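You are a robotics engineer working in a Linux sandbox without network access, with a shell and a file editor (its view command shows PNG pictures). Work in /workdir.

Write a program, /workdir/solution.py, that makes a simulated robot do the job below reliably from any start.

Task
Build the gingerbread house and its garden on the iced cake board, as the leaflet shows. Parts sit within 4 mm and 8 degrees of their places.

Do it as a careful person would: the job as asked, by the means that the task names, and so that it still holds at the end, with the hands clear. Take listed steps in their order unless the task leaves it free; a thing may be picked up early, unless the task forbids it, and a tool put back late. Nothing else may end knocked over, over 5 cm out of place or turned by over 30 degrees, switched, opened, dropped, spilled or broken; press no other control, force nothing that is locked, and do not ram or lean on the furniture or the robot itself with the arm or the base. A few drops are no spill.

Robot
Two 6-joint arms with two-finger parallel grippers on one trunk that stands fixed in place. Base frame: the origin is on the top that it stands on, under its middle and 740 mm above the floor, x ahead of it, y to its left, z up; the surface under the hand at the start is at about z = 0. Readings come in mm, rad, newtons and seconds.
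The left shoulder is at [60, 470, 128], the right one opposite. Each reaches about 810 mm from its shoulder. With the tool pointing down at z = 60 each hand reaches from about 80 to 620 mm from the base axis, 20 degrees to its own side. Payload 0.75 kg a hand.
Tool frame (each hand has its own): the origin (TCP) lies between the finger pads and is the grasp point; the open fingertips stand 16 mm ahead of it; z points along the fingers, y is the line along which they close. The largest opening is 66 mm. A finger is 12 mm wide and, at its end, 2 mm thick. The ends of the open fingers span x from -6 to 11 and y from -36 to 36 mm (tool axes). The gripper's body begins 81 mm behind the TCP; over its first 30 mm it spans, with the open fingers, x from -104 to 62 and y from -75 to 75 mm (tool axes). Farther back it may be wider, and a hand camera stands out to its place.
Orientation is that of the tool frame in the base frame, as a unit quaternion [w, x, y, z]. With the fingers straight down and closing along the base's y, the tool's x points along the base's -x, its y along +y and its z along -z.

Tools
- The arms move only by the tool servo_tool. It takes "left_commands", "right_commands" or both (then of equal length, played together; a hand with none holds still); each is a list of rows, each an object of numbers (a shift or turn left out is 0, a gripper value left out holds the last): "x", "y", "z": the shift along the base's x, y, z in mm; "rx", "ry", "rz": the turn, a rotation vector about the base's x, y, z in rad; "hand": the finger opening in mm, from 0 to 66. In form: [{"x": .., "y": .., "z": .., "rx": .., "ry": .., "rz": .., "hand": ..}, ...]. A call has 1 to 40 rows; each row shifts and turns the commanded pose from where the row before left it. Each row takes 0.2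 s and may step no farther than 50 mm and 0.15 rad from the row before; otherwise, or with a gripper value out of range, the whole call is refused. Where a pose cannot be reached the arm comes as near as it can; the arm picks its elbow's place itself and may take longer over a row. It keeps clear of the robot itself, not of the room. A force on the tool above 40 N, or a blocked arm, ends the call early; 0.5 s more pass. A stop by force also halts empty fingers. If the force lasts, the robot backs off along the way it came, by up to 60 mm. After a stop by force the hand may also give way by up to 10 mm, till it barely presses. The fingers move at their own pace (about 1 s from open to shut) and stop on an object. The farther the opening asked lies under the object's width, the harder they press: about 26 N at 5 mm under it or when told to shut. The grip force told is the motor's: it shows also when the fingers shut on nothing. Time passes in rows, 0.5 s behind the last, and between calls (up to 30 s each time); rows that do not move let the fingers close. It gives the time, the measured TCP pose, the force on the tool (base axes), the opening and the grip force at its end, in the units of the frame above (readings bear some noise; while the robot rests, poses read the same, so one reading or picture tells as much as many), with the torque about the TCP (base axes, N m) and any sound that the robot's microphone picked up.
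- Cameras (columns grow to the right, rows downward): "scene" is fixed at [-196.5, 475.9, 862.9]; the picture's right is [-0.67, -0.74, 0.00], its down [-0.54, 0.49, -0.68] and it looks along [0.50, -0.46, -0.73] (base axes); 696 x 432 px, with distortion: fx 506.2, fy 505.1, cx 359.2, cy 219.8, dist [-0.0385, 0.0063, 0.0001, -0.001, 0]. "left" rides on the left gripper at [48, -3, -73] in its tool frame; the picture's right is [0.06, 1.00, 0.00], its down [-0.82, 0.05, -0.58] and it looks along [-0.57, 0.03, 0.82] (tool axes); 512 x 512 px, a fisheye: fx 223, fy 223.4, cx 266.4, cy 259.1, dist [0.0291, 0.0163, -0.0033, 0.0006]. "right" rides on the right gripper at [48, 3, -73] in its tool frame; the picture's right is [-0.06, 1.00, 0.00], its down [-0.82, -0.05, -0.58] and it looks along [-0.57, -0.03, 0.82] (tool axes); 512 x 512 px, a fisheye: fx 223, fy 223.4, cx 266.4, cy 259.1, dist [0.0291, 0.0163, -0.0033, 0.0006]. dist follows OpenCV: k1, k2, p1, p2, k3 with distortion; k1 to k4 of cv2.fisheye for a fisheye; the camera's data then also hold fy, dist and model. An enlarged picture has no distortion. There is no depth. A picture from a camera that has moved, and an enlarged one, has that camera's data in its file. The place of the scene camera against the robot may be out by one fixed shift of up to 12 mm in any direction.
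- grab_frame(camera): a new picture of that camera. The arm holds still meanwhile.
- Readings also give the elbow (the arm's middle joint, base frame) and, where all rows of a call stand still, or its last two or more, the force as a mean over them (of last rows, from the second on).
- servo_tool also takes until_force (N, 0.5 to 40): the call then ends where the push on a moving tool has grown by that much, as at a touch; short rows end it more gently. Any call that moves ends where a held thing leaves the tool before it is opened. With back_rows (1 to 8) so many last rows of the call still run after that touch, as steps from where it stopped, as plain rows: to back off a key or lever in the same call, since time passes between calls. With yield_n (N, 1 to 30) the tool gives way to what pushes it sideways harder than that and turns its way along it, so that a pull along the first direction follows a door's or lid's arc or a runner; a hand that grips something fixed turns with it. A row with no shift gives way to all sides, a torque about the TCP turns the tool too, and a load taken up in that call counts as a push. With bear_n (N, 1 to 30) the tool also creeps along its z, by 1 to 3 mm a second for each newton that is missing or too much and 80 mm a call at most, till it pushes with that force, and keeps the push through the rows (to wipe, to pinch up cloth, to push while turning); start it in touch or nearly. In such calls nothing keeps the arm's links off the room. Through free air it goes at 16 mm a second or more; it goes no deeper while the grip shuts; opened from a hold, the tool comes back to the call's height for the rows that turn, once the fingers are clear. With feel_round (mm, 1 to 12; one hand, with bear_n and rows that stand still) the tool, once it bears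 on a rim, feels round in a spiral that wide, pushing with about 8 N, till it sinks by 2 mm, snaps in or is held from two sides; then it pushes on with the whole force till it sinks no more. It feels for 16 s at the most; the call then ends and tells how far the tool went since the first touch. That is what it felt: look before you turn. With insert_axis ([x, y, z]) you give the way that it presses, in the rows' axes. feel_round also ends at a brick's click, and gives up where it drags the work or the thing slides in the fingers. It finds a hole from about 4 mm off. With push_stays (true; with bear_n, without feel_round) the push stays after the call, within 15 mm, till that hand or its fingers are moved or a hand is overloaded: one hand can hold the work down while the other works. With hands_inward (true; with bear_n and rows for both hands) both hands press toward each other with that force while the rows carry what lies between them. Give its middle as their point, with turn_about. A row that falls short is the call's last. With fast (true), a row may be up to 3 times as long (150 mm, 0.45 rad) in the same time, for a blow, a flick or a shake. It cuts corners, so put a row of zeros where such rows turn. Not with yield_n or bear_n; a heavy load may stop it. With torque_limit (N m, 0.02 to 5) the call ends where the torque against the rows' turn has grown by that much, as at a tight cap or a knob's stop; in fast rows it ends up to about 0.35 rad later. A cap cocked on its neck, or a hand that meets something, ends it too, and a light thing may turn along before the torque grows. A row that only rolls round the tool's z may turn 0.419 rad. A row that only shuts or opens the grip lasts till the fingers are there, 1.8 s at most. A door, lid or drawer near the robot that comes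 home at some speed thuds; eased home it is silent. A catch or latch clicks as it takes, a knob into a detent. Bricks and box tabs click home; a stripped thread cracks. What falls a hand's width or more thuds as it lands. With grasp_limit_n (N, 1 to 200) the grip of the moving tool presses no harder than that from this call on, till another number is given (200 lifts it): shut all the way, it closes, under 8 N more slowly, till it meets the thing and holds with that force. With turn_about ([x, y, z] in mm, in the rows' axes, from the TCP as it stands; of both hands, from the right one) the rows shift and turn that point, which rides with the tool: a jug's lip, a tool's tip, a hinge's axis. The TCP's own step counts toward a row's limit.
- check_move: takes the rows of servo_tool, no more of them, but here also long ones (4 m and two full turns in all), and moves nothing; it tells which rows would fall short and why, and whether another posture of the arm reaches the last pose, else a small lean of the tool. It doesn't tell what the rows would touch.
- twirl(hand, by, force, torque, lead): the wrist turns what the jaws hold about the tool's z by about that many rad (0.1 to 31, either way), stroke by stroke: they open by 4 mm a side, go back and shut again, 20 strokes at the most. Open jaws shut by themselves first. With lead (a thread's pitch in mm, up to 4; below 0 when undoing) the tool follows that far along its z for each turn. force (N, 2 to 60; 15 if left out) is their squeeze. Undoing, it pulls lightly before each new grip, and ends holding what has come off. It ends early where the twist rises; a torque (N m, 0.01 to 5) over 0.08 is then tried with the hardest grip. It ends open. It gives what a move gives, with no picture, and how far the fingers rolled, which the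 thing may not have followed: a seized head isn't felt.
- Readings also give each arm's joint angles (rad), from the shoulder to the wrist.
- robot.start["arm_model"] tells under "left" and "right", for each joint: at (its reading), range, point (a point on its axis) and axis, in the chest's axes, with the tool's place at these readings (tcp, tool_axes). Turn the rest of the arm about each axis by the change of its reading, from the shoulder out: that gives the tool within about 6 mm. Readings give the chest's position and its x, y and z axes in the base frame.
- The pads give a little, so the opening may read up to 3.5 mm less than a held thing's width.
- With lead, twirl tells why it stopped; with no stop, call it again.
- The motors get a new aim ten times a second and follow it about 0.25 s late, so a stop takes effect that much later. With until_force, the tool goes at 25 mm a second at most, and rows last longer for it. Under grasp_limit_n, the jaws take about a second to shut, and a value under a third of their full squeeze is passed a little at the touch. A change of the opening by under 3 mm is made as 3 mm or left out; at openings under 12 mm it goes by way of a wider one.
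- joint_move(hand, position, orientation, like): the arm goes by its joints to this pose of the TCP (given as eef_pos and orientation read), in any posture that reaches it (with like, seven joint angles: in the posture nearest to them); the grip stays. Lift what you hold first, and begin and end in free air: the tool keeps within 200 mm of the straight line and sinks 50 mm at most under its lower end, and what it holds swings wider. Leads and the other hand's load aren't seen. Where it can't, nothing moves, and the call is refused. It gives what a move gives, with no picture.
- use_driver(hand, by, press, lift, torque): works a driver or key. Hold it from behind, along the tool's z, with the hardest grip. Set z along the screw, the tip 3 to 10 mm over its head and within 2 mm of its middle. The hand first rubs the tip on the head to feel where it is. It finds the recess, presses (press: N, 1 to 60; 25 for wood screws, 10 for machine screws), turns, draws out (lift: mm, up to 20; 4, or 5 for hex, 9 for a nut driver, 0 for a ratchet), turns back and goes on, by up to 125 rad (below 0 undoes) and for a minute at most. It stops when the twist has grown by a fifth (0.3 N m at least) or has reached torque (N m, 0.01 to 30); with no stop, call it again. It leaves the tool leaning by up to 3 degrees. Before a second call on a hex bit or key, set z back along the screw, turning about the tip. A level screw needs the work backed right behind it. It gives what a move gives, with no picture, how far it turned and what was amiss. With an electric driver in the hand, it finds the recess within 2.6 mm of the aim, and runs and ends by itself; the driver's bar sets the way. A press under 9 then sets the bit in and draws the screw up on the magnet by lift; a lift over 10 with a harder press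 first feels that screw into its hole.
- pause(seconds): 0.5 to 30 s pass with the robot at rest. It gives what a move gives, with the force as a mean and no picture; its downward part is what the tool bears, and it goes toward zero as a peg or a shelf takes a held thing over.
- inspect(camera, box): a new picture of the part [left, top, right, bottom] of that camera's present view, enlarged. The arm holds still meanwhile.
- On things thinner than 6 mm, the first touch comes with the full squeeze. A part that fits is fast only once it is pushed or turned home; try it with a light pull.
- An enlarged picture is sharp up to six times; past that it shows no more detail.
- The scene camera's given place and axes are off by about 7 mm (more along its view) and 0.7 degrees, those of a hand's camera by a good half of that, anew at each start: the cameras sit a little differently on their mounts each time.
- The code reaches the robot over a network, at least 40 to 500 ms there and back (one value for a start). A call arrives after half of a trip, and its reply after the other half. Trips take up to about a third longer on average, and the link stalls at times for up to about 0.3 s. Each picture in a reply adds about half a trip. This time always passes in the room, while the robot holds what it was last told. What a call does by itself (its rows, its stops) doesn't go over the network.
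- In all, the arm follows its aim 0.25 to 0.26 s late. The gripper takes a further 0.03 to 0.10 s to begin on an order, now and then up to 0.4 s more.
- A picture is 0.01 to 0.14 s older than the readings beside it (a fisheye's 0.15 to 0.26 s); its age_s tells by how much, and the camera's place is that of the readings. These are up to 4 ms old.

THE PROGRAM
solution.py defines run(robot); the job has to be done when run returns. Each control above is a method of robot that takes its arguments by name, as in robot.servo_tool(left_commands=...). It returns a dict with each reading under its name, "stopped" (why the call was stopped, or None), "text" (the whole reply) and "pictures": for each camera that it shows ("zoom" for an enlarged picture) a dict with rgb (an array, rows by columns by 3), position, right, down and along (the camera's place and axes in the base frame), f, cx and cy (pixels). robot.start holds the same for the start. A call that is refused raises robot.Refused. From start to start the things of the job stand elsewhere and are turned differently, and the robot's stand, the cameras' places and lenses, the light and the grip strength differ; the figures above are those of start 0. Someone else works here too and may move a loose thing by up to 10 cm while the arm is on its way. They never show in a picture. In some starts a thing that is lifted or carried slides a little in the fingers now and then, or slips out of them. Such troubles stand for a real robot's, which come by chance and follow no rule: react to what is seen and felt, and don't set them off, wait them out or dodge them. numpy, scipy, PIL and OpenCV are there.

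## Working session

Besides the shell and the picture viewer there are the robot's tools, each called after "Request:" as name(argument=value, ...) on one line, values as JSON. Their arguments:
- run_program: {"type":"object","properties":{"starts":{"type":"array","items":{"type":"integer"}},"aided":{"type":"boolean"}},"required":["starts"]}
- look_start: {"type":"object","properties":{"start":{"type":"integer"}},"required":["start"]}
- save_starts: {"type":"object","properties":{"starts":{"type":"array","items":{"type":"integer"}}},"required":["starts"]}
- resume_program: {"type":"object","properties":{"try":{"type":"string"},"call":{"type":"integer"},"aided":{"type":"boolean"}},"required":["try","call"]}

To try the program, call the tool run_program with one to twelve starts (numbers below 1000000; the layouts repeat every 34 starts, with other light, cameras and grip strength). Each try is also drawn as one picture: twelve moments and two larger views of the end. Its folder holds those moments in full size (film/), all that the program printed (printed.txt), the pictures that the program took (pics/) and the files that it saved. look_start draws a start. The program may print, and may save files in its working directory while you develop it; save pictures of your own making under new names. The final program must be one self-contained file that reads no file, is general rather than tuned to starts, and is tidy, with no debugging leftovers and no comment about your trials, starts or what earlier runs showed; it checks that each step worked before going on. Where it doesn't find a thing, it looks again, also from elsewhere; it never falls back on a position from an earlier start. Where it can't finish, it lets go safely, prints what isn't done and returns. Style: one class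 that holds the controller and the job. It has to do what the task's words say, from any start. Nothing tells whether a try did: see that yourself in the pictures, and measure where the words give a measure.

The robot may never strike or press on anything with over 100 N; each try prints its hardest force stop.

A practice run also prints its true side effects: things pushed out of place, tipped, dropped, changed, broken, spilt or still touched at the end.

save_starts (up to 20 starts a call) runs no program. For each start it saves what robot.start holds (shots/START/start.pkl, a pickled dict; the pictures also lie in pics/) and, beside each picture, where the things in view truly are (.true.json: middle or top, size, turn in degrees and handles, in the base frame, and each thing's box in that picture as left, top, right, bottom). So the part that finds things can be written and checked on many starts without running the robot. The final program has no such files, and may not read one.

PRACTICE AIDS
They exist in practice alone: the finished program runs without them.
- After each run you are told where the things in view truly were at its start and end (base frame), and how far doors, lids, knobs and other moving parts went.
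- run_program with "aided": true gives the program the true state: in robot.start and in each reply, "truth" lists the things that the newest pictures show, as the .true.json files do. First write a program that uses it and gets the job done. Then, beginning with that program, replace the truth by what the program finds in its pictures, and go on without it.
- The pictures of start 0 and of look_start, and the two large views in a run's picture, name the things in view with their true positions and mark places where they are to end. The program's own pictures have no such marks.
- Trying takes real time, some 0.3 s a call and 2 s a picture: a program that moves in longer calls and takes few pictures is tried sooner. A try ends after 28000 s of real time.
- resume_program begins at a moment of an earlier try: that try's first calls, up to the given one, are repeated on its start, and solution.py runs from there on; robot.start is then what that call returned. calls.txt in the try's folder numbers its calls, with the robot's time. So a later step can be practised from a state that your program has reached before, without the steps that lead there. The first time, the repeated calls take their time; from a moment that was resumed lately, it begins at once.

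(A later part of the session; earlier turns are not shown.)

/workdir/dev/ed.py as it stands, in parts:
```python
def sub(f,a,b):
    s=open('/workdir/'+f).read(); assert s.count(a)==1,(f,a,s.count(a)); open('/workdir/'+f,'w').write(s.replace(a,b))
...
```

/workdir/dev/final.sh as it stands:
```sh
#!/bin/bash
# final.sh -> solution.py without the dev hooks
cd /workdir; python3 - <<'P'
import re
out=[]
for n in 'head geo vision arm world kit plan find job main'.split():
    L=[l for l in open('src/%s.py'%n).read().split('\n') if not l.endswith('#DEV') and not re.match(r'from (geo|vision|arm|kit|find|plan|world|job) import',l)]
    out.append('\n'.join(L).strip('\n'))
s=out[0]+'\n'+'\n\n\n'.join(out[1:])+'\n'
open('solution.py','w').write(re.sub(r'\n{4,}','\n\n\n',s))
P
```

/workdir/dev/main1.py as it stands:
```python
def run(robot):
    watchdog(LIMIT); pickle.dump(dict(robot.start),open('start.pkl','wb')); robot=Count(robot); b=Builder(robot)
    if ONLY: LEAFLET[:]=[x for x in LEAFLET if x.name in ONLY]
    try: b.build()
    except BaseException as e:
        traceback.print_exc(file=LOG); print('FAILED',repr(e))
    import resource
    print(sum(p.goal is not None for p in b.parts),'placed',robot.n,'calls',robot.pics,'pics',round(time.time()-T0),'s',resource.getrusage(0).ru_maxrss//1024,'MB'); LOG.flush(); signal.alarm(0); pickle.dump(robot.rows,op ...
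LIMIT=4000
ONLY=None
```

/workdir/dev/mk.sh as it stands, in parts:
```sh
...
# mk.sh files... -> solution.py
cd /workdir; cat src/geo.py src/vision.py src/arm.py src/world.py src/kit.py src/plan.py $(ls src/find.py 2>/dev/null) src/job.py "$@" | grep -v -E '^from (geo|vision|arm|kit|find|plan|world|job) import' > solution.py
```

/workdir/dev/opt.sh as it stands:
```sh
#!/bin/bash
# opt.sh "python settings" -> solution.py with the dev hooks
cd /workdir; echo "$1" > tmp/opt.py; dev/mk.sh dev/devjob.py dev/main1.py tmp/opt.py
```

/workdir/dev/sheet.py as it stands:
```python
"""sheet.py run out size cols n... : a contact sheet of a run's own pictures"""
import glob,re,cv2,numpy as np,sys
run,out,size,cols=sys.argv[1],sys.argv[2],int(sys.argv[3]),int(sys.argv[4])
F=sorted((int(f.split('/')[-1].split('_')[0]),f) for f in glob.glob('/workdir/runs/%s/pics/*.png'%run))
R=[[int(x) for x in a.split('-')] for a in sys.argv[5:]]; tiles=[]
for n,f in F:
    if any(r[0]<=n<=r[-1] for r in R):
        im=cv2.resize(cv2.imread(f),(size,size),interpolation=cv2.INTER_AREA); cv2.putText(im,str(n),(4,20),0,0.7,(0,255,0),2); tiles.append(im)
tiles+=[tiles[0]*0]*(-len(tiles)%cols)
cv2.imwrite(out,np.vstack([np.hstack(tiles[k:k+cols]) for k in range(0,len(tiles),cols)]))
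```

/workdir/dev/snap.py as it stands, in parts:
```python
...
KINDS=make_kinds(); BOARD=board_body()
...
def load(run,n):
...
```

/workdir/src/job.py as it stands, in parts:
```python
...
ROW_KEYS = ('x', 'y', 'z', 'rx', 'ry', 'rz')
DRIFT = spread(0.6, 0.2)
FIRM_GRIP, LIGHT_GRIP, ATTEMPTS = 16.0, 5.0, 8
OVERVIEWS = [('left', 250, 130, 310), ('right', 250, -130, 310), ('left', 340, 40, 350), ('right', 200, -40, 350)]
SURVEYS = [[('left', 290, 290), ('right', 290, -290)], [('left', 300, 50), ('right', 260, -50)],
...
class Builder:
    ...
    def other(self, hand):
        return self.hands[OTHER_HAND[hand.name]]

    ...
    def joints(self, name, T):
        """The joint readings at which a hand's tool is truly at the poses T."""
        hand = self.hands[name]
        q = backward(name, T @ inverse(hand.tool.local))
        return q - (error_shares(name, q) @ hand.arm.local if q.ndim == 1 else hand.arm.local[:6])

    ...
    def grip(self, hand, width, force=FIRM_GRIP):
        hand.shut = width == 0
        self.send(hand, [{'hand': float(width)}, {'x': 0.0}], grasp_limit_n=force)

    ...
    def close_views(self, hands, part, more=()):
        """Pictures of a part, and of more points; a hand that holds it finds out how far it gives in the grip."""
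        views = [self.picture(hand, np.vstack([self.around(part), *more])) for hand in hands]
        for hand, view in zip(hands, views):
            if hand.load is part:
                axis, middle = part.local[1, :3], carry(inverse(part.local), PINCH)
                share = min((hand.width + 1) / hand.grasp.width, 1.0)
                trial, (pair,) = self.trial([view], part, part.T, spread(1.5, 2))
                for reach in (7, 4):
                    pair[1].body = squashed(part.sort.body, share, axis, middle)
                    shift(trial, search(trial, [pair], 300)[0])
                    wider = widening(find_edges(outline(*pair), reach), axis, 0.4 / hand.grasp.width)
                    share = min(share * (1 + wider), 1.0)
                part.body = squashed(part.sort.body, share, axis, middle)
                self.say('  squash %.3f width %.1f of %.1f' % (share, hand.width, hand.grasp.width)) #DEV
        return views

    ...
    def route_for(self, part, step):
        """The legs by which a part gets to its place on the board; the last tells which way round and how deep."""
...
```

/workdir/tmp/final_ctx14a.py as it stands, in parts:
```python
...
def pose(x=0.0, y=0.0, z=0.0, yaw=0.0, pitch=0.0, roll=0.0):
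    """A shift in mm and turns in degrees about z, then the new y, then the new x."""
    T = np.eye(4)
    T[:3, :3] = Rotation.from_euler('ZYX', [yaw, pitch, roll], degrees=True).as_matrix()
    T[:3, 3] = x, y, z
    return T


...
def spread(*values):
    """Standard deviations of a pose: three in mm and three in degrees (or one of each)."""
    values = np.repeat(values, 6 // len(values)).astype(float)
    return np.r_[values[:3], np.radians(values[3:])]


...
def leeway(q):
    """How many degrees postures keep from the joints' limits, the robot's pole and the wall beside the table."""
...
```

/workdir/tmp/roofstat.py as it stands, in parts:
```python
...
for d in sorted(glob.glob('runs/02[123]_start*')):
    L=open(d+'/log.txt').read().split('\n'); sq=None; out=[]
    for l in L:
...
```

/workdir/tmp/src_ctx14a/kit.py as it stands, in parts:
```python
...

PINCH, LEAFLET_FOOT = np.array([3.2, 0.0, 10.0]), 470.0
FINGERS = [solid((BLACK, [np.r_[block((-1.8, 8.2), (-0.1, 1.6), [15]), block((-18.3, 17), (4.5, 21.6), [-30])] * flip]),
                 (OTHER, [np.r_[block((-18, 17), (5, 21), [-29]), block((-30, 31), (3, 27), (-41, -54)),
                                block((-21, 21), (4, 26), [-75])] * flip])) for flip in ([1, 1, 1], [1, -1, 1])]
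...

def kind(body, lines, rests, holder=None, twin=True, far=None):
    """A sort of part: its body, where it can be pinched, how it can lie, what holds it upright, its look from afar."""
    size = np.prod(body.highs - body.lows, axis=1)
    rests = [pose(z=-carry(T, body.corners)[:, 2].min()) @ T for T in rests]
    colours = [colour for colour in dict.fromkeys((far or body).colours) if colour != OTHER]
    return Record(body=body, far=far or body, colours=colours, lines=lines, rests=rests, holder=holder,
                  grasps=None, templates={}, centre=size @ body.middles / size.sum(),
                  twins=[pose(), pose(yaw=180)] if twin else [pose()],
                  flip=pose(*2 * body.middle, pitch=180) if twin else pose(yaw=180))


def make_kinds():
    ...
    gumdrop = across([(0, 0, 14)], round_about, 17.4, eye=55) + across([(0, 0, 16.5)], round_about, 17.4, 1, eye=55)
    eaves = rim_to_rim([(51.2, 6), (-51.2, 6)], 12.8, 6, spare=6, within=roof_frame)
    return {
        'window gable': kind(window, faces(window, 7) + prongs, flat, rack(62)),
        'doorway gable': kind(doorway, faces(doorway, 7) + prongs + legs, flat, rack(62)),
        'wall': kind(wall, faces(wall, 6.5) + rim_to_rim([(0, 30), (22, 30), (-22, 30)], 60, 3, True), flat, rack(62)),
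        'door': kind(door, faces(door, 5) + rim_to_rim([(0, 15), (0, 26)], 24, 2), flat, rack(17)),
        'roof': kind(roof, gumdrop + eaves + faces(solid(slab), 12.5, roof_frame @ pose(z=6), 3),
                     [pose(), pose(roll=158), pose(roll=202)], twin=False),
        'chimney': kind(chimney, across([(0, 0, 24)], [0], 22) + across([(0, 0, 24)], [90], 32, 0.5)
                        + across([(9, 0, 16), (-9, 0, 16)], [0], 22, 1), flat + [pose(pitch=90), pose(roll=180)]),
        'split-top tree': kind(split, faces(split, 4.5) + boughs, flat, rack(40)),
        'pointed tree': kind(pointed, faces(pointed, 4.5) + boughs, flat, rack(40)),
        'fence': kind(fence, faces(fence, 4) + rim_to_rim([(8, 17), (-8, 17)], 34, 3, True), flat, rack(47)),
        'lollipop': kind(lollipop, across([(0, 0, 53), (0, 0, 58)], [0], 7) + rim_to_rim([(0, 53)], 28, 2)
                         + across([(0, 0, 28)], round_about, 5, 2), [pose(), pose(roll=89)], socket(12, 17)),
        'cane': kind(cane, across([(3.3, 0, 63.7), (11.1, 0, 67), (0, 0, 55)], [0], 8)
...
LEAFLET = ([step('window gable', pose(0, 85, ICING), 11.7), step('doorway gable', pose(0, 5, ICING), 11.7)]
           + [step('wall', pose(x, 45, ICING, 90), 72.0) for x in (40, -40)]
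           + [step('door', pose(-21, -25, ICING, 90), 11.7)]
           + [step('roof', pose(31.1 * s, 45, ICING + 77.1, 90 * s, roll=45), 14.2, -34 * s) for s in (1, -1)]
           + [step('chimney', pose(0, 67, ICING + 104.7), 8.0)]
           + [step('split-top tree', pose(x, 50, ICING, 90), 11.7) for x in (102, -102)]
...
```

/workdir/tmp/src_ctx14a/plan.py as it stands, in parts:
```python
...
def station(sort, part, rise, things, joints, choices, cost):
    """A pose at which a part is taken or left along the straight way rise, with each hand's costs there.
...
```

```bash
cd /workdir && sed -i 's/sq=None; out=\[\]/sq=None; out=[]; isroof=False/' tmp/roofstat.py && python3 tmp/roofstat.py; ls runs/032_start25; for r in 28 29 30 31 32; do echo == $r; cut -c1-200 runs/0${r}_start25/printed.txt | head -14; done; tail -c 900 runs/032_start25/solution.py
```

```text
021_start138 
021_start139 
021_start141 
021_start144 
021_start146 
021_start150 
021_start152 
021_start154 
022_start170 phi 29 0.948(15.6/17.4)>0.946 sp79.7 h-0.6 | phi-30 0.950(15.6/17.4)>0.946 sp80.1 h-0.8
022_start171 phi -0 0.942(15.6/17.4)>0.943 sp80.1 h17.7 | phi -1 0.942(15.6/17.4)>0.948 sp80.2 h-0.0 | phi  0 0.946(15.6/17.4)>0.951 sp78.3 h-0.3
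022_start173 phi  0 0.943(15.7/17.4)>0.963 sp79.8 h-0.7 | phi -0 0.944(15.7/17.4)>0.952 sp79.2 h-0.3
022_start177 phi-58 0.972(15.4/17.4)>0.951 sp80.3 h-0.8 | T | T | phi  0 0.943(15.6/17.4)>0.938 sp79.8 h-0.2
022_start178 phi  0 0.945(15.5/17.4)>0.946 sp80.4 h0.4 | phi-90 0.947(15.8/17.4)>0.947 sp78.9 h-3.1
022_start181 phi 58 0.946(15.1/17.4)>0.947 sp79.8 h21.3 | phi 58 0.946(15.1/17.4)>0.947 sp79.4 h-1.0 | phi -0 0.942(15.4/17.4)>0.944 sp79.5 h-0.3
022_start184 phi -0 0.936(15.2/17.4)>0.910 sp80.3 h5.9 | T | T | T | T | phi  2 0.937(15.2/17.4)>0.934 sp80.2 h7.0 | phi  8 0.934(15.2/17.4)>0.947 sp78.4 h-0.3
022_start189 T | phi-31 0.942(15.6/17.4)>0.947 sp80.1 h-0.5 | phi  0 0.951(15.6/17.4)>0.944 sp80.4 h-0.3
023_start20 phi -0 0.948(15.4/17.4)>0.949 sp80.2 h0.1 | phi -1 0.946(15.4/17.4)>0.950 sp77.9 h-0.6
023_start21 T | phi -0 0.950(15.3/17.4)>0.947 sp80.2 h-0.6 | phi 61 0.955(15.6/17.4)>0.951 sp78.2 h-1.8
023_start22 phi-89 0.943(15.4/17.4)>0.944 sp80.0 h-1.8 | phi 30 0.948(15.6/17.4)>0.946 sp80.0 h-0.9
023_start23 phi 60 0.943(15.5/17.4)>0.950 sp79.6 h-1.5 | phi 90 0.940(15.5/17.4)>0.939 sp80.0 h-2.2
023_start24 phi -0 0.941(15.5/17.4)>0.945 sp80.1 h0.2 | phi -0 0.947(15.7/17.4)>0.952 sp78.1 h-0.7
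023_start25 phi 55 0.848(5.1/7.0)>0.858 sp80.2 h18.3 | phi 56 0.846(5.1/7.0)>0.848 sp79.6 h-0.7 | phi 30 0.942(15.4/17.4)>0.940 sp80.3 h-0.9
023_start26 phi 60 0.944(15.5/17.4)>0.944 sp80.5 h-0.5 | phi-60 0.944(15.5/17.4)>0.940 sp79.9 h-2.2
023_start27 phi-30 0.944(15.5/17.4)>0.940 sp80.2 h-0.4 | phi 89 0.942(15.8/17.4)>0.941 sp79.6 h-1.6
calls.txt
film
film.png
printed.txt
solution.py
== 28
7 963.6 [262.9, 24.6, 284.4] [-5.7, 8.1, 0.1] 6.2 9.2 15.4 13.8
16 964.8 [262.2, 24.1, 284.8] [-4.0, 1.5, 0.8] 5.7 15.0 15.9 15.0
wait 966.1 [262.0, 23.9, 284.8] [-2.1, 1.8, 0.9] 5.7 14.9 15.7 14.2
== 29
7 963.6 [262.9, 24.6, 284.4] [-5.7, 8.1, 0.1] 6.2 9.2 15.4 13.8
relax 964.8 [263.0, 24.5, 284.2] [-5.2, 8.3, 0.7] 6.2 8.1 15.4 13.9
open 966.1 [263.9, 24.5, 283.9] [-4.7, 6.2, -0.6] 5.7 8.1 31.3 0.0
16 967.4 [263.6, 24.9, 283.2] [-4.0, 5.0, 1.0] 5.4 15.3 31.3 0.0
== 30
off 962.0 [264.6, 26.3, 284.2] [0.5, -3.5, 6.7] 21.3 0.1 15.4 13.7
7 964.3 [263.5, 25.6, 284.3] [-3.9, 6.1, 0.7] 6.8 5.0 15.4 13.6
g7 965.5 [263.6, 25.6, 284.3] [-3.8, 3.8, 0.1] 6.8 5.5 15.9 8.1
16 967.2 [263.0, 24.6, 284.5] [-0.1, -2.7, 5.9] 5.4 15.4 16.5 7.7
relax 968.4 [263.0, 24.6, 284.4] [-0.3, -2.6, 5.1] 5.4 15.0 16.5 7.4
open 969.8 [264.5, 25.5, 284.0] [1.0, -1.0, 2.7] 5.4 15.3 31.6 0.0
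== 31
g24 962.0 [263.6, 25.6, 285.3] [-2.7, 2.8, 1.8] 21.3 0.0 14.9 18.0
7 964.3 [262.9, 24.9, 284.3] [-3.7, 6.1, 0.7] 6.2 12.7 14.9 17.6
g7 966.0 [262.8, 24.7, 284.4] [-3.2, 5.0, -0.1] 5.9 7.3 16.2 8.7
24 967.2 [262.8, 24.5, 284.5] [-3.0, 4.0, -0.4] 5.7 17.5 16.2 8.5
open 968.6 [263.3, 24.8, 284.3] [-1.8, 3.1, 0.3] 5.7 17.6 31.3 0.0
== 32
5 963.8 [262.9, 24.7, 284.4] [-2.9, 2.9, 0.1] 6.2 7.1 15.4 13.8
g5 965.0 [262.6, 24.4, 284.3] [-2.2, 2.8, 0.1] 6.2 6.8 15.9 7.2
16 966.8 [262.6, 24.3, 284.2] [-3.2, 3.7, -0.3] 5.4 14.6 16.7 7.9
5 975.1 [263.9, 24.1, 284.2] [-3.0, 1.3, 1.3] 6.2 7.2 15.4 15.7
g5 976.3 [263.8, 23.9, 284.3] [-3.2, 0.0, 1.5] 6.2 6.9 15.9 8.1
16 978.0 [263.8, 23.8, 284.2] [-1.8, 0.6, 1.7] 5.4 14.0 16.5 7.1
5 986.3 [265.0, 23.7, 283.3] [-1.0, -2.9, 2.5] 6.2 7.2 15.4 15.9
g5 987.5 [264.8, 23.5, 283.2] [-2.4, -3.2, 2.8] 6.2 6.4 15.9 7.9
16 989.3 [264.7, 23.5, 283.1] [-0.4, -4.1, 2.5] 5.4 14.2 16.5 7.1
5 997.7 [265.0, 23.5, 282.2] [-2.1, -0.7, -0.4] 6.2 7.8 15.1 15.6
g5 998.9 [264.7, 23.4, 282.2] [-2.0, -2.3, 0.1] 6.2 7.0 15.9 6.8
16 1000.7 [264.7, 23.3, 282.1] [-4.8, 3.9, 0.0] 5.4 14.7 16.5 7.0
def run(robot):
    def show(t,r): print(t,r['clock'],r['left_eef_pos'],r['left_ft_force'],r['left_width'],r['left_grasp_force'],r['right_width'],r['right_grasp_force'])
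    shut=[{'hand':0.0},{'x':0.0}]
    for k in range(4):
        show('5',robot.servo_tool(left_commands=shut,grasp_limit_n=5.0))
        show('g5',robot.servo_tool(right_commands=shut,grasp_limit_n=5.0))
        show('16',robot.servo_tool(left_commands=shut,grasp_limit_n=16.0))
        robot.servo_tool(left_commands=shut,grasp_limit_n=5.0)
        robot.servo_tool(right_commands=shut,grasp_limit_n=16.0)
        robot.servo_tool(left_commands=[{'hand':21.},{'x':0.0}],grasp_limit_n=16.0)
        robot.servo_tool(left_commands=[{'x':0.9,'y':0.5,'z':-0.3},{'x':0.0}])
```

```bash
cd /workdir && python3 dev/sheet.py 033_start31 tmp/s31g.png 400 4 677 683 695 701 705 737 750 773 && ls runs/033_start55/pics | grep png | sort -n | awk -F_ '$1>=600 && $1<1000' | sed 's/.png//; s/_zoom/z/; s/_left/L/; s/_right/R/' | tr '\n' ' '; sed -n 1,150p src/plan.py
```

```text
600z 601z 602z 606z 607z 622z 623z 624L 625z 626z 627z 636z 637z 672z 673z 678z 682z 694L 695z 696L 697z 704L 705z 716L 718z 722z 723z 727z 731z 745z 746z 747z 748z 750z 751z 768z 769z 773z 774z 780z 785z 801z 802z 803z 804z 812z 813z 825z 826z 830z 831z 836z 840z 859z 862z 866z 879z 880z 881z 882z 885z 886z 909z 910z 914z 915z 920z 924z 938z 939z 940z 941z 944z 945z 967z 968z 974z 975z from kit import *

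# ---------------------------------------------------------------- choosing grasps

UP = np.array([0, 0, 1.0])
OTHER_HAND = {'left': 'right', 'right': 'left'}
STAND_OFF, HAND_OVER_COST = 40.0, 3.0
FINGER_POINTS = np.vstack([block((-1.8, 3.2, 8.2), [0.7], [15]), block((-5, 2, 10), (1, 5), [6]),
                           block((-11, 13), [7], [-10]), block((-30, 31), [15], [-45])])
GROUND = solid((OTHER, [block((-150, 150), (-150, 150), (-10, 0))]))


def hand_at(T, width):
    """The gripper's bodies at the tool pose T."""
    return [placed(body, T @ frame((0, y, 0), np.eye(3)))
            for body, y in zip(FINGERS + [PALM], (width / 2, -width / 2, 0))]


def raised(T, height, up=UP):
    return frame(height * up, np.eye(3)) @ T


def backed(T, length):
    return T @ frame((0, 0, -length), np.eye(3))


def stand_off(T, width, things):
    """How far a hand has to draw back from the tool pose T to be well clear of things."""
    return next((back for back in (STAND_OFF, 52, 64)
                 if clearance(hand_at(backed(T, back), width), things, 13, 13) >= 13), 76)


def grasps(sort):
    """All tool poses, in the frame of a sort of part, at which the fingers can close on it, with their costs."""
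    if sort.grasps is None:
        turns = np.array([pose(pitch=a) @ pose(yaw=b) @ pose(*-PINCH) for a in range(0, 360, 15) for b in (0, 180)])
        T = np.array([line.T @ turns for line in sort.lines]).reshape(-1, 4, 4)
        lines = [line for line in sort.lines for _ in turns]
        steps = np.arange(0, 40, 2.0)
        behind = (T[:, None] @ np.c_[PINCH - steps[:, None] * [0, 0, 1], np.ones(len(steps))][..., None])[..., :3, 0]
        depth = ((distances(sort.body, behind.reshape(-1, 3), 1) < 0).reshape(len(T), -1) * steps).max(1)
        extra, eye = (depth - 14).clip(0) / 8 + (8 - depth).clip(0) / 4, (T @ (48, 0, -73, 1))[:, 2]
        sort.grasps = [changed(line, T=T[k], cost=line.cost + extra[k], fits=None) for k, line in enumerate(lines)
                       if depth[k] <= 22 and eye[k] > line.eye]
    return sort.grasps


def fits(sort, grasp):
    """Whether the hand gets round the part, and shuts on it, without meeting it anywhere else."""
    if grasp.fits is None:
        part = [placed(sort.body, np.eye(4))]
        stages = [(0, grasp.width + 2)] + [(back, grasp.opening) for back in (0, 15)]
        grasp.fits = all(clearance(hand_at(backed(grasp.T, back), width), part, 1, 0.7) >= 0.7
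                         for back, width in stages)
    return grasp.fits


def strain(sort, part, tools, postures):
    """The cost of holding a part at tool poses: by their tilt, its leverage, the joints' limits and the stretch."""
    lever = (tools @ np.r_[PINCH, 1] - part @ np.r_[sort.centre, 1])[..., :2]
    room = np.min([leeway(q) for q in postures], axis=0)
    tilt = np.degrees(np.arccos(np.clip(-tools[..., 2, 2], -1, 1)))
    cost = (tilt / 40) ** 2 + np.hypot(1, np.linalg.norm(lever, axis=-1) / 10) - 1 + ((8 - room).clip(0) / 5) ** 2
    return np.where(room > 1, cost + ((52 - np.degrees(postures[0][..., 2])).clip(0) / 8) ** 2, np.inf)


def crowding(room):
    return np.where(room >= 1.5, (8 - room) ** 2 / 14 + 2 * np.maximum(3.5 - room, 0) ** 2, np.inf)


def station(sort, part, rise, things, joints, choices, cost):
    """A pose at which a part is taken or left along the straight way rise, with each hand's costs there.

    How near the hand comes to other things is at first judged by a few points of its fingers."""
    tools = part @ np.array([grasp.T for grasp in choices])
    ways = (tools, raised(tools, 1, rise), backed(tools, STAND_OFF))
    costs = {hand: cost + strain(sort, part, tools, [joints(hand, T) for T in ways]) for hand in SIDE}
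    live = np.nonzero(np.isfinite(np.minimum(*costs.values())))[0]
    spans = np.array([(0, choices[k].opening / 2, 0) for k in live]).reshape(-1, 1, 3)
    points = np.concatenate([(FINGER_POINTS + spans) * [1, side, 1] for side in (1, -1)], 1)
    points = (points @ tools[live, :3, :3].transpose(0, 2, 1) + tools[live, None, :3, 3]).reshape(-1, 3)
    room = np.full(len(choices), 8.0)
    for thing in things:
        apart = distances(thing.body, carry(inverse(thing.T), points), 8).reshape(len(live), 2 * len(FINGER_POINTS))
        room[live] = np.minimum(room[live], apart.min(1))
    costs = {hand: costs[hand] + crowding(room) for hand in SIDE}
    return Record(sort=sort, part=part, rise=rise, things=things, choices=choices, costs=costs, room=room,
                  checked=set())


def check_station(place, k):
    """Puts right a station's costs by how near the whole hand comes to other things; gives what that adds."""
    if k in place.checked:
        return 0.0
    grasp, room = place.choices[k], place.room[k]
    T = place.part @ grasp.T
    stages = [(backed(T, back), grasp.opening) for back in (0, 15, STAND_OFF)]
    stages += [(raised(T, share, place.rise), grasp.width) for share in (0, 1 / 3, 2 / 3, 1)]
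    for T, width in stages:
        room = clearance(hand_at(T, width), place.things, room, 1.5) if room >= 1.5 else room
    more = crowding(room) - crowding(place.room[k]) if room >= 1.5 and fits(place.sort, grasp) else np.inf
    place.checked.add(k)
    for costs in place.costs.values():
        costs[k] += more
    return more


MID_AIR = np.array([pose(270, 0, 275, yaw, roll=roll) @ pose(pitch=pitch) for yaw in range(0, 360, 20)
                    for roll in (0, 45, 90, -45, -90) for pitch in range(0, 360, 20)])
HAND_BALLS = np.array([(3, 0, 11, 7), (0, 0, -12, 13), (0, 0, -48, 29), (42, 0, -86, 16), (-67, 0, -115, 32)])


def meeting(sort, giver, given, taken, things, joints):
    """The cost and the part's pose for a hand-over from the giver's grasp to the other hand's."""
    room = 10.0
    for back in (0, 15):
        for a, b in ((given, taken), (taken, given)):
            room = clearance(hand_at(backed(a.T, back), a.opening), hand_at(b.T, b.width), room, 4)
            if room < 4:
                return np.inf, None
    poses = MID_AIR @ frame(-(given.T[:3, 3] + taken.T[:3, 3]) / 2, np.eye(3))
    poses = poses[np.argsort(-SIDE[giver] * (poses @ (given.T[:, 2] - taken.T[:, 2]))[:, 1])[:400]]
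    pairs = ((giver, given), (OTHER_HAND[giver], taken))
    costs = sum(strain(sort, poses, poses @ grasp.T, [joints(hand, backed(poses @ grasp.T, back)) for back in (0, 60)])
                for hand, grasp in pairs) / 2
    for k in np.argsort(costs)[:4]:
        bodies = [body for _, grasp in pairs for body in hand_at(poses[k] @ grasp.T, grasp.opening)]
        if np.isfinite(costs[k]) and clearance(bodies + [placed(sort.body, poses[k])], things, 20, 20) >= 20:
            return HAND_OVER_COST + costs[k] + (10 - room) ** 2 / 16, poses[k]
    return np.inf, None


def hand_over_bounds(tools):
    """For each two grasps, about the least that a hand-over between them costs."""
    balls = (tools @ np.c_[HAND_BALLS[:, :3], np.ones(len(HAND_BALLS))].T)[:, :3].transpose(2, 0, 1)
    room = np.full((len(tools), len(tools)), 10.0)
    for a, first in zip(balls, HAND_BALLS[:, 3]):
        for b, second in zip(balls, HAND_BALLS[:, 3]):
            room = np.minimum(room, cdist(a, b) - first - second)
    facing = tools[:, :3, 2] @ tools[:, :3, 2].T
    return np.where((room > 2) & (facing < 0.4), HAND_OVER_COST + 1.5 - facing + (10 - room) ** 2 / 16, np.inf)


def plan_route(sort, source, goals, things, joints, held=None, shunned=()):
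    """The cheapest way of a part from its source, or from the (hand, grasp) that holds it, to one of the goals.

    The source is (pose, rise), goals are (pose, rise, cost); grasps like the shunned ones cost more.
    Gives the legs, each with a hand, its grasp and the part's pose at its end, which is a hand-over in mid-air on all
    but the last; none if there is no way. The graph of grasps begins with hopeful costs; those on its best path are
    worked out till that path holds."""
```

View /workdir/tmp/s31g.png

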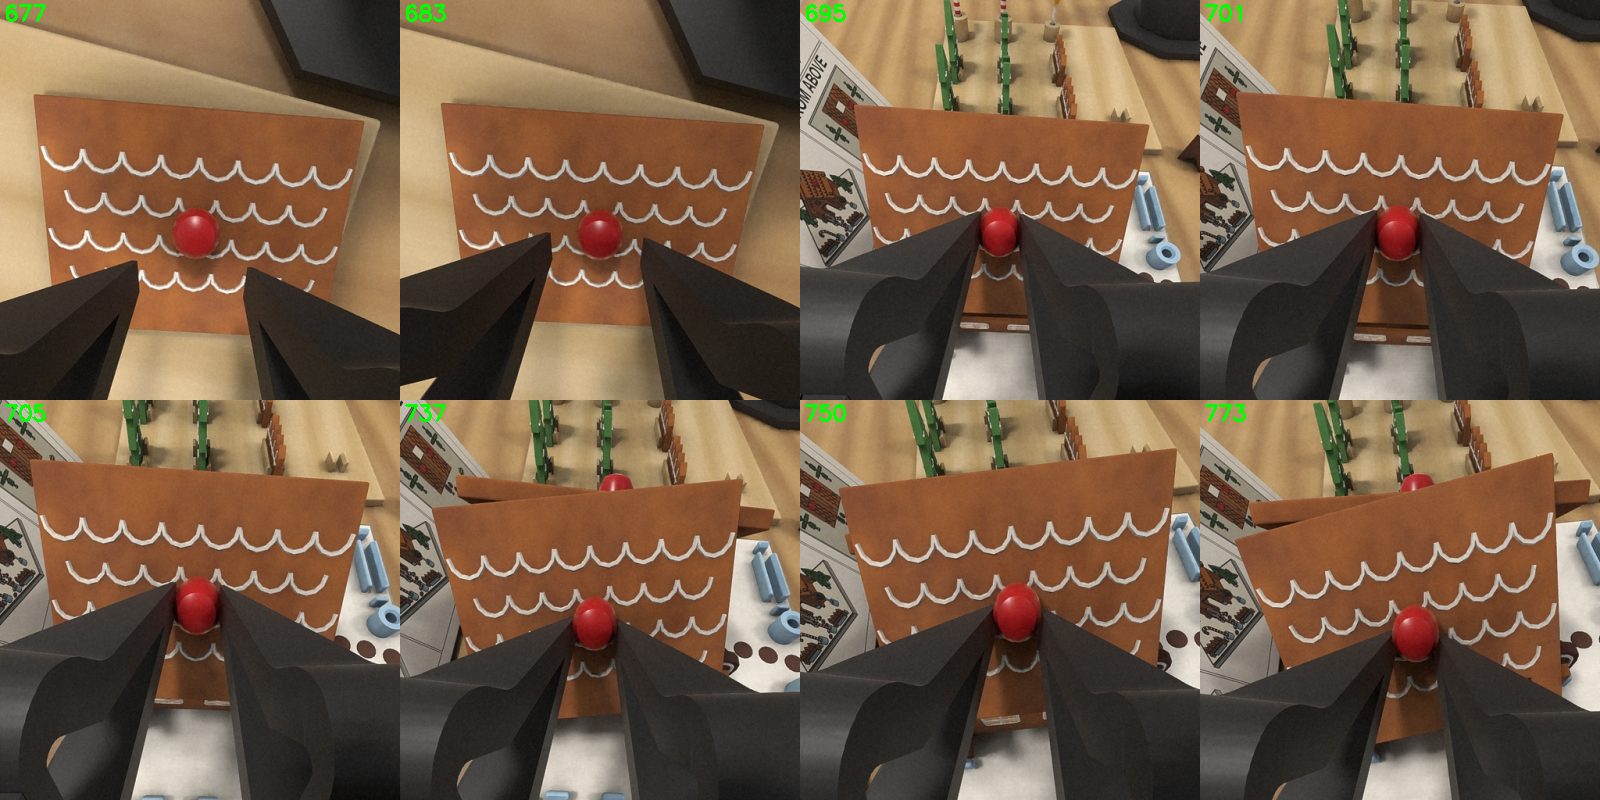

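```bash
cd /workdir && cp -r src tmp/src_ctx15a && sed -n 150,200p src/plan.py; cat dev/plantest.py; cat dev/ed.py; grep -n "GRIP\|self.grip(" src/*.py
```

```text
    worked out till that path holds."""
    choices = grasps(sort) + ([held[1]] if held else [])
    places = [station(sort, T, rise, things, joints, choices, cost) for T, rise, cost in goals]
    ground = placed(GROUND, pose(*source[0][:2, 3], carry(source[0], sort.body.corners)[:, 2].min()))
    start = station(sort, *source, things + [ground], joints, choices, 0)
    own, swaps, met = np.array([grasp.cost for grasp in choices]), None, {}
    tools = np.array([grasp.T for grasp in choices])
    for T in shunned:
        parallel = (tools * T)[:, :3, :3].sum((1, 2)) > 2.85
        own += 1.5 * (parallel & (np.linalg.norm((tools - T)[:, :3, 3], axis=1) < 14))
    if held:
        start.costs = {hand: np.r_[np.full(len(own) - 1, np.inf), 0 if hand == held[0] else np.inf] for hand in SIDE}
        start.checked = {len(own) - 1}
    best, route = np.inf, []
    for patience in np.arange(0, 8, 0.01):
        paths = []
        for hand in SIDE:
            reached, trail = start.costs[hand] + own, []
            while len(trail) < 4:
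                ends = reached + np.array([place.costs[hand] for place in places])
                paths.append((ends.min(), hand, *np.unravel_index(ends.argmin(), ends.shape), trail))
                live = np.nonzero(reached + HAND_OVER_COST + 2 < min(path[0] for path in paths))[0]
                if not len(live):
                    break
                swaps = swaps or dict(zip(SIDE, np.tile(hand_over_bounds(tools), (2, 1, 1))))
                steps = reached[live, None] + swaps[hand][live]
                reached, trail, hand = steps.min(0) + own, trail + [live[steps.argmin(0)]], OTHER_HAND[hand]
        bound, hand, goal, k, trail = min(paths, key=lambda path: path[0])
        if best <= bound + patience:
            break
        legs = [Record(hand=hand, k=k, end=places[goal].part)]
        for earlier in trail[::-1]:
            legs.insert(0, Record(hand=OTHER_HAND[legs[0].hand], k=earlier[legs[0].k]))
        cost = bound + check_station(start, legs[0].k) + check_station(places[goal], k)
        for leg in legs[1:]:
            own[leg.k] += 0 if fits(sort, choices[leg.k]) else np.inf
            cost += 0 if np.isfinite(own[leg.k]) else np.inf
        for leg, later in zip(legs, legs[1:]):
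            key = (leg.hand, leg.k, later.k)
            if key not in met and np.isfinite(cost):
                more, met[key] = meeting(sort, leg.hand, choices[leg.k], choices[later.k], things, joints)
                cost, swaps[leg.hand][key[1:]] = cost + more - swaps[leg.hand][key[1:]], more
            leg.end = met.get(key)
        if cost < best:
            best, route = cost, [Record(hand=leg.hand, grasp=choices[leg.k], end=leg.end, cost=cost) for leg in legs]
    return route


# ---------------------------------------------------------------- ways through the air, and places to look from

JOINT_LEVERS = np.array([650.0, 650.0, 500.0, 260.0, 300.0, 130.0])
from dv import *
from plan import *
K=make_kinds(); B=board_body()
NAMES={'gingerbread wall':'wall','gingerbread roof':'roof','split-top tree biscuit':'split-top tree','pointed tree biscuit':'pointed tree','gingerbread fence':'fence','candy cane':'cane','chocolate door biscuit':'door'}
def truth_of(s):
    out={}
    for c in ('scene','left','right'):
        f=f'/workdir/shots/{s}/pics/000_{c}.true.json'
        if not os.path.exists(f): continue
        d=json.load(open(f))
        for t in (d if isinstance(d,list) else d['things']): out[(t['name'],tuple(t['centre']))]=t
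    return list(out.values())
def layout(s,rng):
    parts=[]; fixed=[ROOM]; board=None
    for t in truth_of(s):
        n=NAMES.get(t['name'],t['name']); T=pose(*t['centre'][:2],10 if n!='roof' else max(0,t['centre'][2]-12),t['yaw'])
        if 'board' in n: board=placed(B,pose(*t['centre'][:2],0,t['yaw'])); continue
        if n not in K: continue
        if n=='cane': T=T@pose(-11); cy=T[1,3]
        parts.append(Record(name=n,body=K[n].body,T=T))
    parts.append(Record(name='lollipop',body=K['lollipop'].body,T=pose(285,cy-8,10,-90)))
    parts.append(Record(name='chimney',body=K['chimney'].body,T=pose(rng.uniform(140,220),cy+rng.uniform(40,130),10,rng.uniform(0,180))))
    for p in parts:
        h=K[p.name].holder
        if h: fixed.append(placed(solid((OTHER,[block((-h,h),(-9,9) if h not in(10,11) else (-h,h),(-10,12.5 if h not in (10,11) else 17))])),p.T))
    return board,parts,fixed
def tilt(T): return np.degrees(np.arccos(np.clip(-T[2,2],-1,1)))
if __name__=='__main__':
  for s in map(int,sys.argv[1:]):
    rng=np.random.default_rng(s); board,parts,fixed=layout(s,rng); off={h:np.radians(rng.normal(size=6)*1.5) for h in SIDE}
    joints=lambda h,T:backward(h,T)-off[h]; out=[]; t0=time.time(); done=[]
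    for n,G,e in LEAFLET:
        c=[p for p in parts if p.name==n and not any(p is d for d in done)]
        if not c: out.append(n[:2]+':?'); continue
        p=c[0]; things=fixed+[board]+[q for q in parts if q is not p]
        goals=[(raised(board.T@G@tw,d),e+4-d,d/4) for tw in K[n].twins for d in ((0,4,8) if n=='pointed tree' else (0,))]
        t=time.time(); r=plan_route(K[n],(p.T,22,0),goals,things,joints)
        out.append(n[:2]+':'+(''.join(l.hand[0] for l in r)+'%.0f/%.0f=%.0f'%(tilt(p.T@r[0].grasp.T),tilt(r[-1].end@r[-1].grasp.T),r[0].cost) if r else 'NONE')+('(%ds)'%(time.time()-t) if time.time()-t>4 else ''))
        p.T=board.T@G; done.append(p)
    print(s,board.T[:2,3],round(heading(board.T)),' '.join(out),'%.0fs'%(time.time()-t0))
def sub(f,a,b):
    s=open('/workdir/'+f).read(); assert s.count(a)==1,(f,a,s.count(a)); open('/workdir/'+f,'w').write(s.replace(a,b))
def between(f,a,b,new):
    """replace from a (inclusive) to b (exclusive)"""
    s=open('/workdir/'+f).read(); assert s.count(a)==1,(f,a,s.count(a)); i=s.index(a); j=s.index(b,i) if b else len(s); open('/workdir/'+f,'w').write(s[:i]+new+s[j:])
src/job.py:9:FIRM_GRIP, LIGHT_GRIP, ATTEMPTS = 16.0, 5.0, 8
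src/job.py:273:    def grip(self, hand, width, force=FIRM_GRIP):
src/job.py:280:            self.grip(hand, 0, LIGHT_GRIP)
src/job.py:281:            self.grip(self.other(hand), 0, LIGHT_GRIP)
src/job.py:282:        self.grip(hand, 0)
src/job.py:467:                self.grip(hand, 20)
src/job.py:470:                self.grip(hand, 66)
src/job.py:520:        self.grip(hand, grasp.opening)
src/job.py:581:            self.grip(hand, width)
src/job.py:583:                self.grip(hand, max(hand.width - 3, least))
src/job.py:824:                self.grip(hand, 0)
```

```bash
cd /workdir && python3 - <<'E'
import sys; sys.path.insert(0,'dev')
from ed import *
sub('src/kit.py',"PINCH, LEAFLET_FOOT = np.array([3.2, 0.0, 10.0]), 470.0\n","PINCH, LEAFLET_FOOT = np.array([3.2, 0.0, 10.0]), 470.0\nFIRM_GRIP, MILD_GRIP, LIGHT_GRIP, PAD_STIFFNESS = 16.0, 9.0, 5.0, 16.0\n")
sub('src/kit.py','''def kind(body, lines, rests, holder=None, twin=True, far=None):
    """A sort of part: its body, where it can be pinched, how it can lie, what holds it upright, its look from afar."""
''','''def kind(body, lines, rests, holder=None, twin=True, far=None, span=0.0):
    """A sort of part: its body, where it can be pinched, how it can lie, what holds it upright, its look from afar.

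    A part gives along the line of a grip. One with a span along its x that has to stay true is held mildly."""
''')
sub('src/kit.py',"twins=[pose(), pose(yaw=180)] if twin else [pose()],\n","twins=[pose(), pose(yaw=180)] if twin else [pose()], grip=MILD_GRIP if span else FIRM_GRIP, span=span,\n")
sub('src/kit.py',"pose(roll=202)], twin=False),","pose(roll=202)], twin=False, span=80.0),")
sub('src/plan.py',"    places = [station(sort, T, rise, things, joints, choices, cost) for T, rise, cost in goals]\n",
"    narrowing = np.array([sort.span * grasp.T[0, 1] ** 2 / grasp.width for grasp in choices])\n    places = [station(sort, T, rise, things, joints, choices, cost + narrowing ** 2 / 12) for T, rise, cost in goals]\n")
sub('src/job.py',"DRIFT = spread(0.6, 0.2)\nFIRM_GRIP, LIGHT_GRIP, ATTEMPTS = 16.0, 5.0, 8\n","DRIFT, ATTEMPTS = spread(0.6, 0.2), 8\n")
sub('src/job.py',"            self.grip(self.other(hand), 0, LIGHT_GRIP)\n        self.grip(hand, 0)\n","            self.grip(self.other(hand), 0, LIGHT_GRIP)\n        self.grip(hand, 0, part.sort.grip)\n")
sub('src/job.py',"                self.grip(hand, 0)\n","                self.grip(hand, 0, hand.load.sort.grip)\n")
sub('src/job.py',"            self.grip(hand, width)\n","            self.grip(hand, width, part.sort.grip if part else FIRM_GRIP)\n")
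sub('src/job.py',"min((hand.width + 1) / hand.grasp.width, 1.0)","min((hand.width + part.sort.grip / PAD_STIFFNESS) / hand.grasp.width, 1.0)")
E
cat > tmp/roofplan.py <<'E'
import sys,re; sys.path[:0]=['/workdir/dev']
from snap import *
def tilt(T): return np.degrees(np.arccos(np.clip(-T[2,2],-1,1)))
for d in sorted(glob.glob('/workdir/runs/%s_start*'%sys.argv[1])):
    run=d.split('/')[-1]; S=sorted(int(f[:4]) for f in os.listdir(d+'/snap')); out=[]
    for l in open(d+'/log.txt'):
        m=re.match(r'\[(\d+) \d+s\] ROUTE roof',l)
        if not m: continue
        b=load(run,max(s for s in S if s<=int(m[1])))
        if any(h.load for h in b.hands.values()): continue
        roofs=[p for p in b.parts if p.name=='roof']; free=[p for p in roofs if p.parent is None and p.found]
        if not free: continue
        st=LEAFLET[5+(len(free)==1)]; o=[]
        for span in (0,80):
            KINDS['roof'].span=span
            R=[(b.route_for(p,st),p) for p in free]; R=[x for x in R if x[0]]
            if not R: o.append('none'); continue
            r,p=min(R,key=lambda x:x[0][0].cost); g=r[-1].grasp; q=b.joints(r[-1].hand,r[-1].end@g.T)
            o.append('%s phi%2.0f t%2.0f el%3.0f lee%2.0f c%.1f'%(''.join(x.hand[0] for x in r),np.degrees(np.arccos(min(1,abs(g.T[0,1])))),tilt(r[-1].end@g.T),np.degrees(q[2]),leeway(q),r[0].cost))
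        print(run,' -> '.join(o),flush=True)
E
export OMP_NUM_THREADS=1; time (timeout 100 python3 tmp/roofplan.py 022 > tmp/a.txt 2>&1 & timeout 100 python3 tmp/roofplan.py 023 > tmp/b.txt 2>&1; wait); cat tmp/a.txt tmp/b.txt
```

```text
022_start170 l phi30 t32 el 46 lee 8 c1.7 -> l phi60 t39 el 59 lee 7 c2.0
022_start170 l phi30 t21 el 47 lee17 c3.2 -> l phi30 t21 el 47 lee17 c4.2
022_start171 lrl phi 0 t15 el 53 lee23 c15.5 -> lrl phi60 t48 el 60 lee19 c16.8
022_start171 l phi 0 t30 el 93 lee28 c1.0 -> l phi30 t33 el 89 lee29 c2.0
022_start173 lrl phi 0 t15 el 56 lee23 c15.6 -> lrl phi60 t49 el 61 lee16 c16.3
022_start173 l phi 0 t30 el 95 lee28 c1.1 -> l phi60 t39 el108 lee12 c1.5
022_start177 l phi30 t33 el 69 lee 8 c2.3 -> l phi60 t39 el 63 lee 6 c2.4
022_start177 lrl phi 0 t15 el 60 lee23 c15.6 -> lrl phi60 t38 el 60 lee26 c16.3
022_start178 lrl phi 0 t15 el 55 lee21 c15.8 -> lrl phi60 t48 el 66 lee18 c16.2
022_start178 l phi90 t47 el 92 lee29 c2.6 -> l phi90 t47 el 92 lee29 c2.6
022_start181 l phi60 t41 el 45 lee15 c4.5 -> l phi60 t41 el 45 lee15 c4.7
022_start181 l phi 0 t 0 el 71 lee35 c2.5 -> l phi30 t21 el 60 lee28 c3.6
022_start184 lrl phi 0 t15 el 53 lee23 c15.6 -> lrl phi60 t49 el 65 lee16 c16.3
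022_start184 l phi30 t33 el 98 lee27 c1.3 -> l phi60 t39 el105 lee17 c1.5
022_start189 r phi30 t72 el130 lee20 c5.7 -> r phi30 t72 el130 lee20 c6.7
022_start189 l phi 0 t30 el 77 lee38 c1.0 -> l phi60 t39 el 93 lee20 c1.5
023_start20 r phi 0 t15 el 86 lee31 c2.5 -> r phi30 t23 el 97 lee26 c3.9
023_start20 l phi 0 t30 el 81 lee37 c1.0 -> l phi60 t39 el 78 lee36 c1.5
023_start21 lrl phi 0 t15 el 53 lee23 c15.5 -> lrl phi60 t49 el 64 lee16 c16.3
023_start21 l phi60 t40 el 86 lee32 c1.8 -> l phi60 t40 el 86 lee32 c1.9
023_start22 r phi90 t60 el114 lee16 c7.3 -> r phi90 t60 el114 lee16 c7.3
023_start22 l phi30 t33 el 83 lee32 c1.1 -> l phi60 t39 el 83 lee33 c1.5
023_start23 l phi60 t39 el 57 lee 8 c1.6 -> l phi60 t39 el 57 lee 8 c1.7
023_start23 l phi90 t60 el 58 lee19 c4.9 -> l phi90 t60 el 58 lee19 c4.9
023_start24 lrl phi 0 t15 el 64 lee20 c15.5 -> lrl phi60 t48 el 65 lee15 c16.4
023_start24 l phi 0 t30 el101 lee24 c1.0 -> l phi60 t39 el113 lee10 c1.5
023_start25 rl phi90 t47 el 55 lee14 c14.1 -> rl phi90 t47 el 55 lee14 c14.1
023_start25 l phi30 t33 el 69 lee33 c1.1 -> l phi60 t39 el 68 lee31 c1.5
023_start26 l phi60 t41 el 42 lee12 c6.3 -> l phi60 t41 el 42 lee12 c6.5
023_start26 l phi60 t39 el109 lee14 c1.4 -> l phi60 t39 el109 lee14 c1.5
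023_start27 r phi30 t72 el126 lee22 c6.5 -> r phi30 t72 el126 lee22 c7.5
023_start27 l phi90 t47 el 81 lee35 c2.1 -> l phi90 t47 el 81 lee35 c2.1
real	1m14.897s
user	2m11.023s
sys	0m0.495s
```

```bash
cd /workdir && cat dev/fakes.sh; dev/opt.sh "LIMIT=2300; ONLY=None
_pa=Builder.part_at
Builder.part_at=lambda s,st: _pa(s,st) if st.name in ('window gable','doorway gable','wall','roof') else True
Builder.look_over=lambda s: None" && time timeout 150 dev/fakes.sh 3 14 2>&1 | tail -12
```

```text
#!/bin/bash
# fakes.sh starts... : fake robot on several layouts, two at a time
cd /workdir; printf '%s\n' "$@" | xargs -P2 -I{} sh -c 'timeout 280 python3 dev/fake.py {} 270 > tmp/fake{}.out 2>&1'
for s in "$@"; do echo "$s $(tail -1 tmp/fake$s.out) $(grep -c : tmp/fake$s.out) troubles | $(grep -E 'ROUTE|ROOM' tmp/fake$s/log.txt | python3 -c "
import sys,re
o=[]
for l in sys.stdin:
    if 'ROUTE' in l: o.append(re.search(r'ROUTE (..)',l)[1]+''.join(x[0] for x in re.findall(r'left|right',l)).upper()+'%.0f'%float(l.split()[-1]))
    elif float(l.split()[-1])<4 and '(' not in o[-1]: o[-1]+='(%.1f)'%float(l.split()[-1])
print(' '.join(o))")"; done
3 6 placed 494 calls 116 pics 51 s 278 MB 0 troubles | wiL0 doL0 waLRLR17(3.6) waL1(3.7) roLRL16 roL2
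14 6 placed 488 calls 116 pics 51 s 275 MB 0 troubles | wiL0 doL0 waLRLR17(3.6) waL1(3.6) roLRL16 roL1
real	0m52.370s
user	1m41.013s
sys	0m1.396s
```

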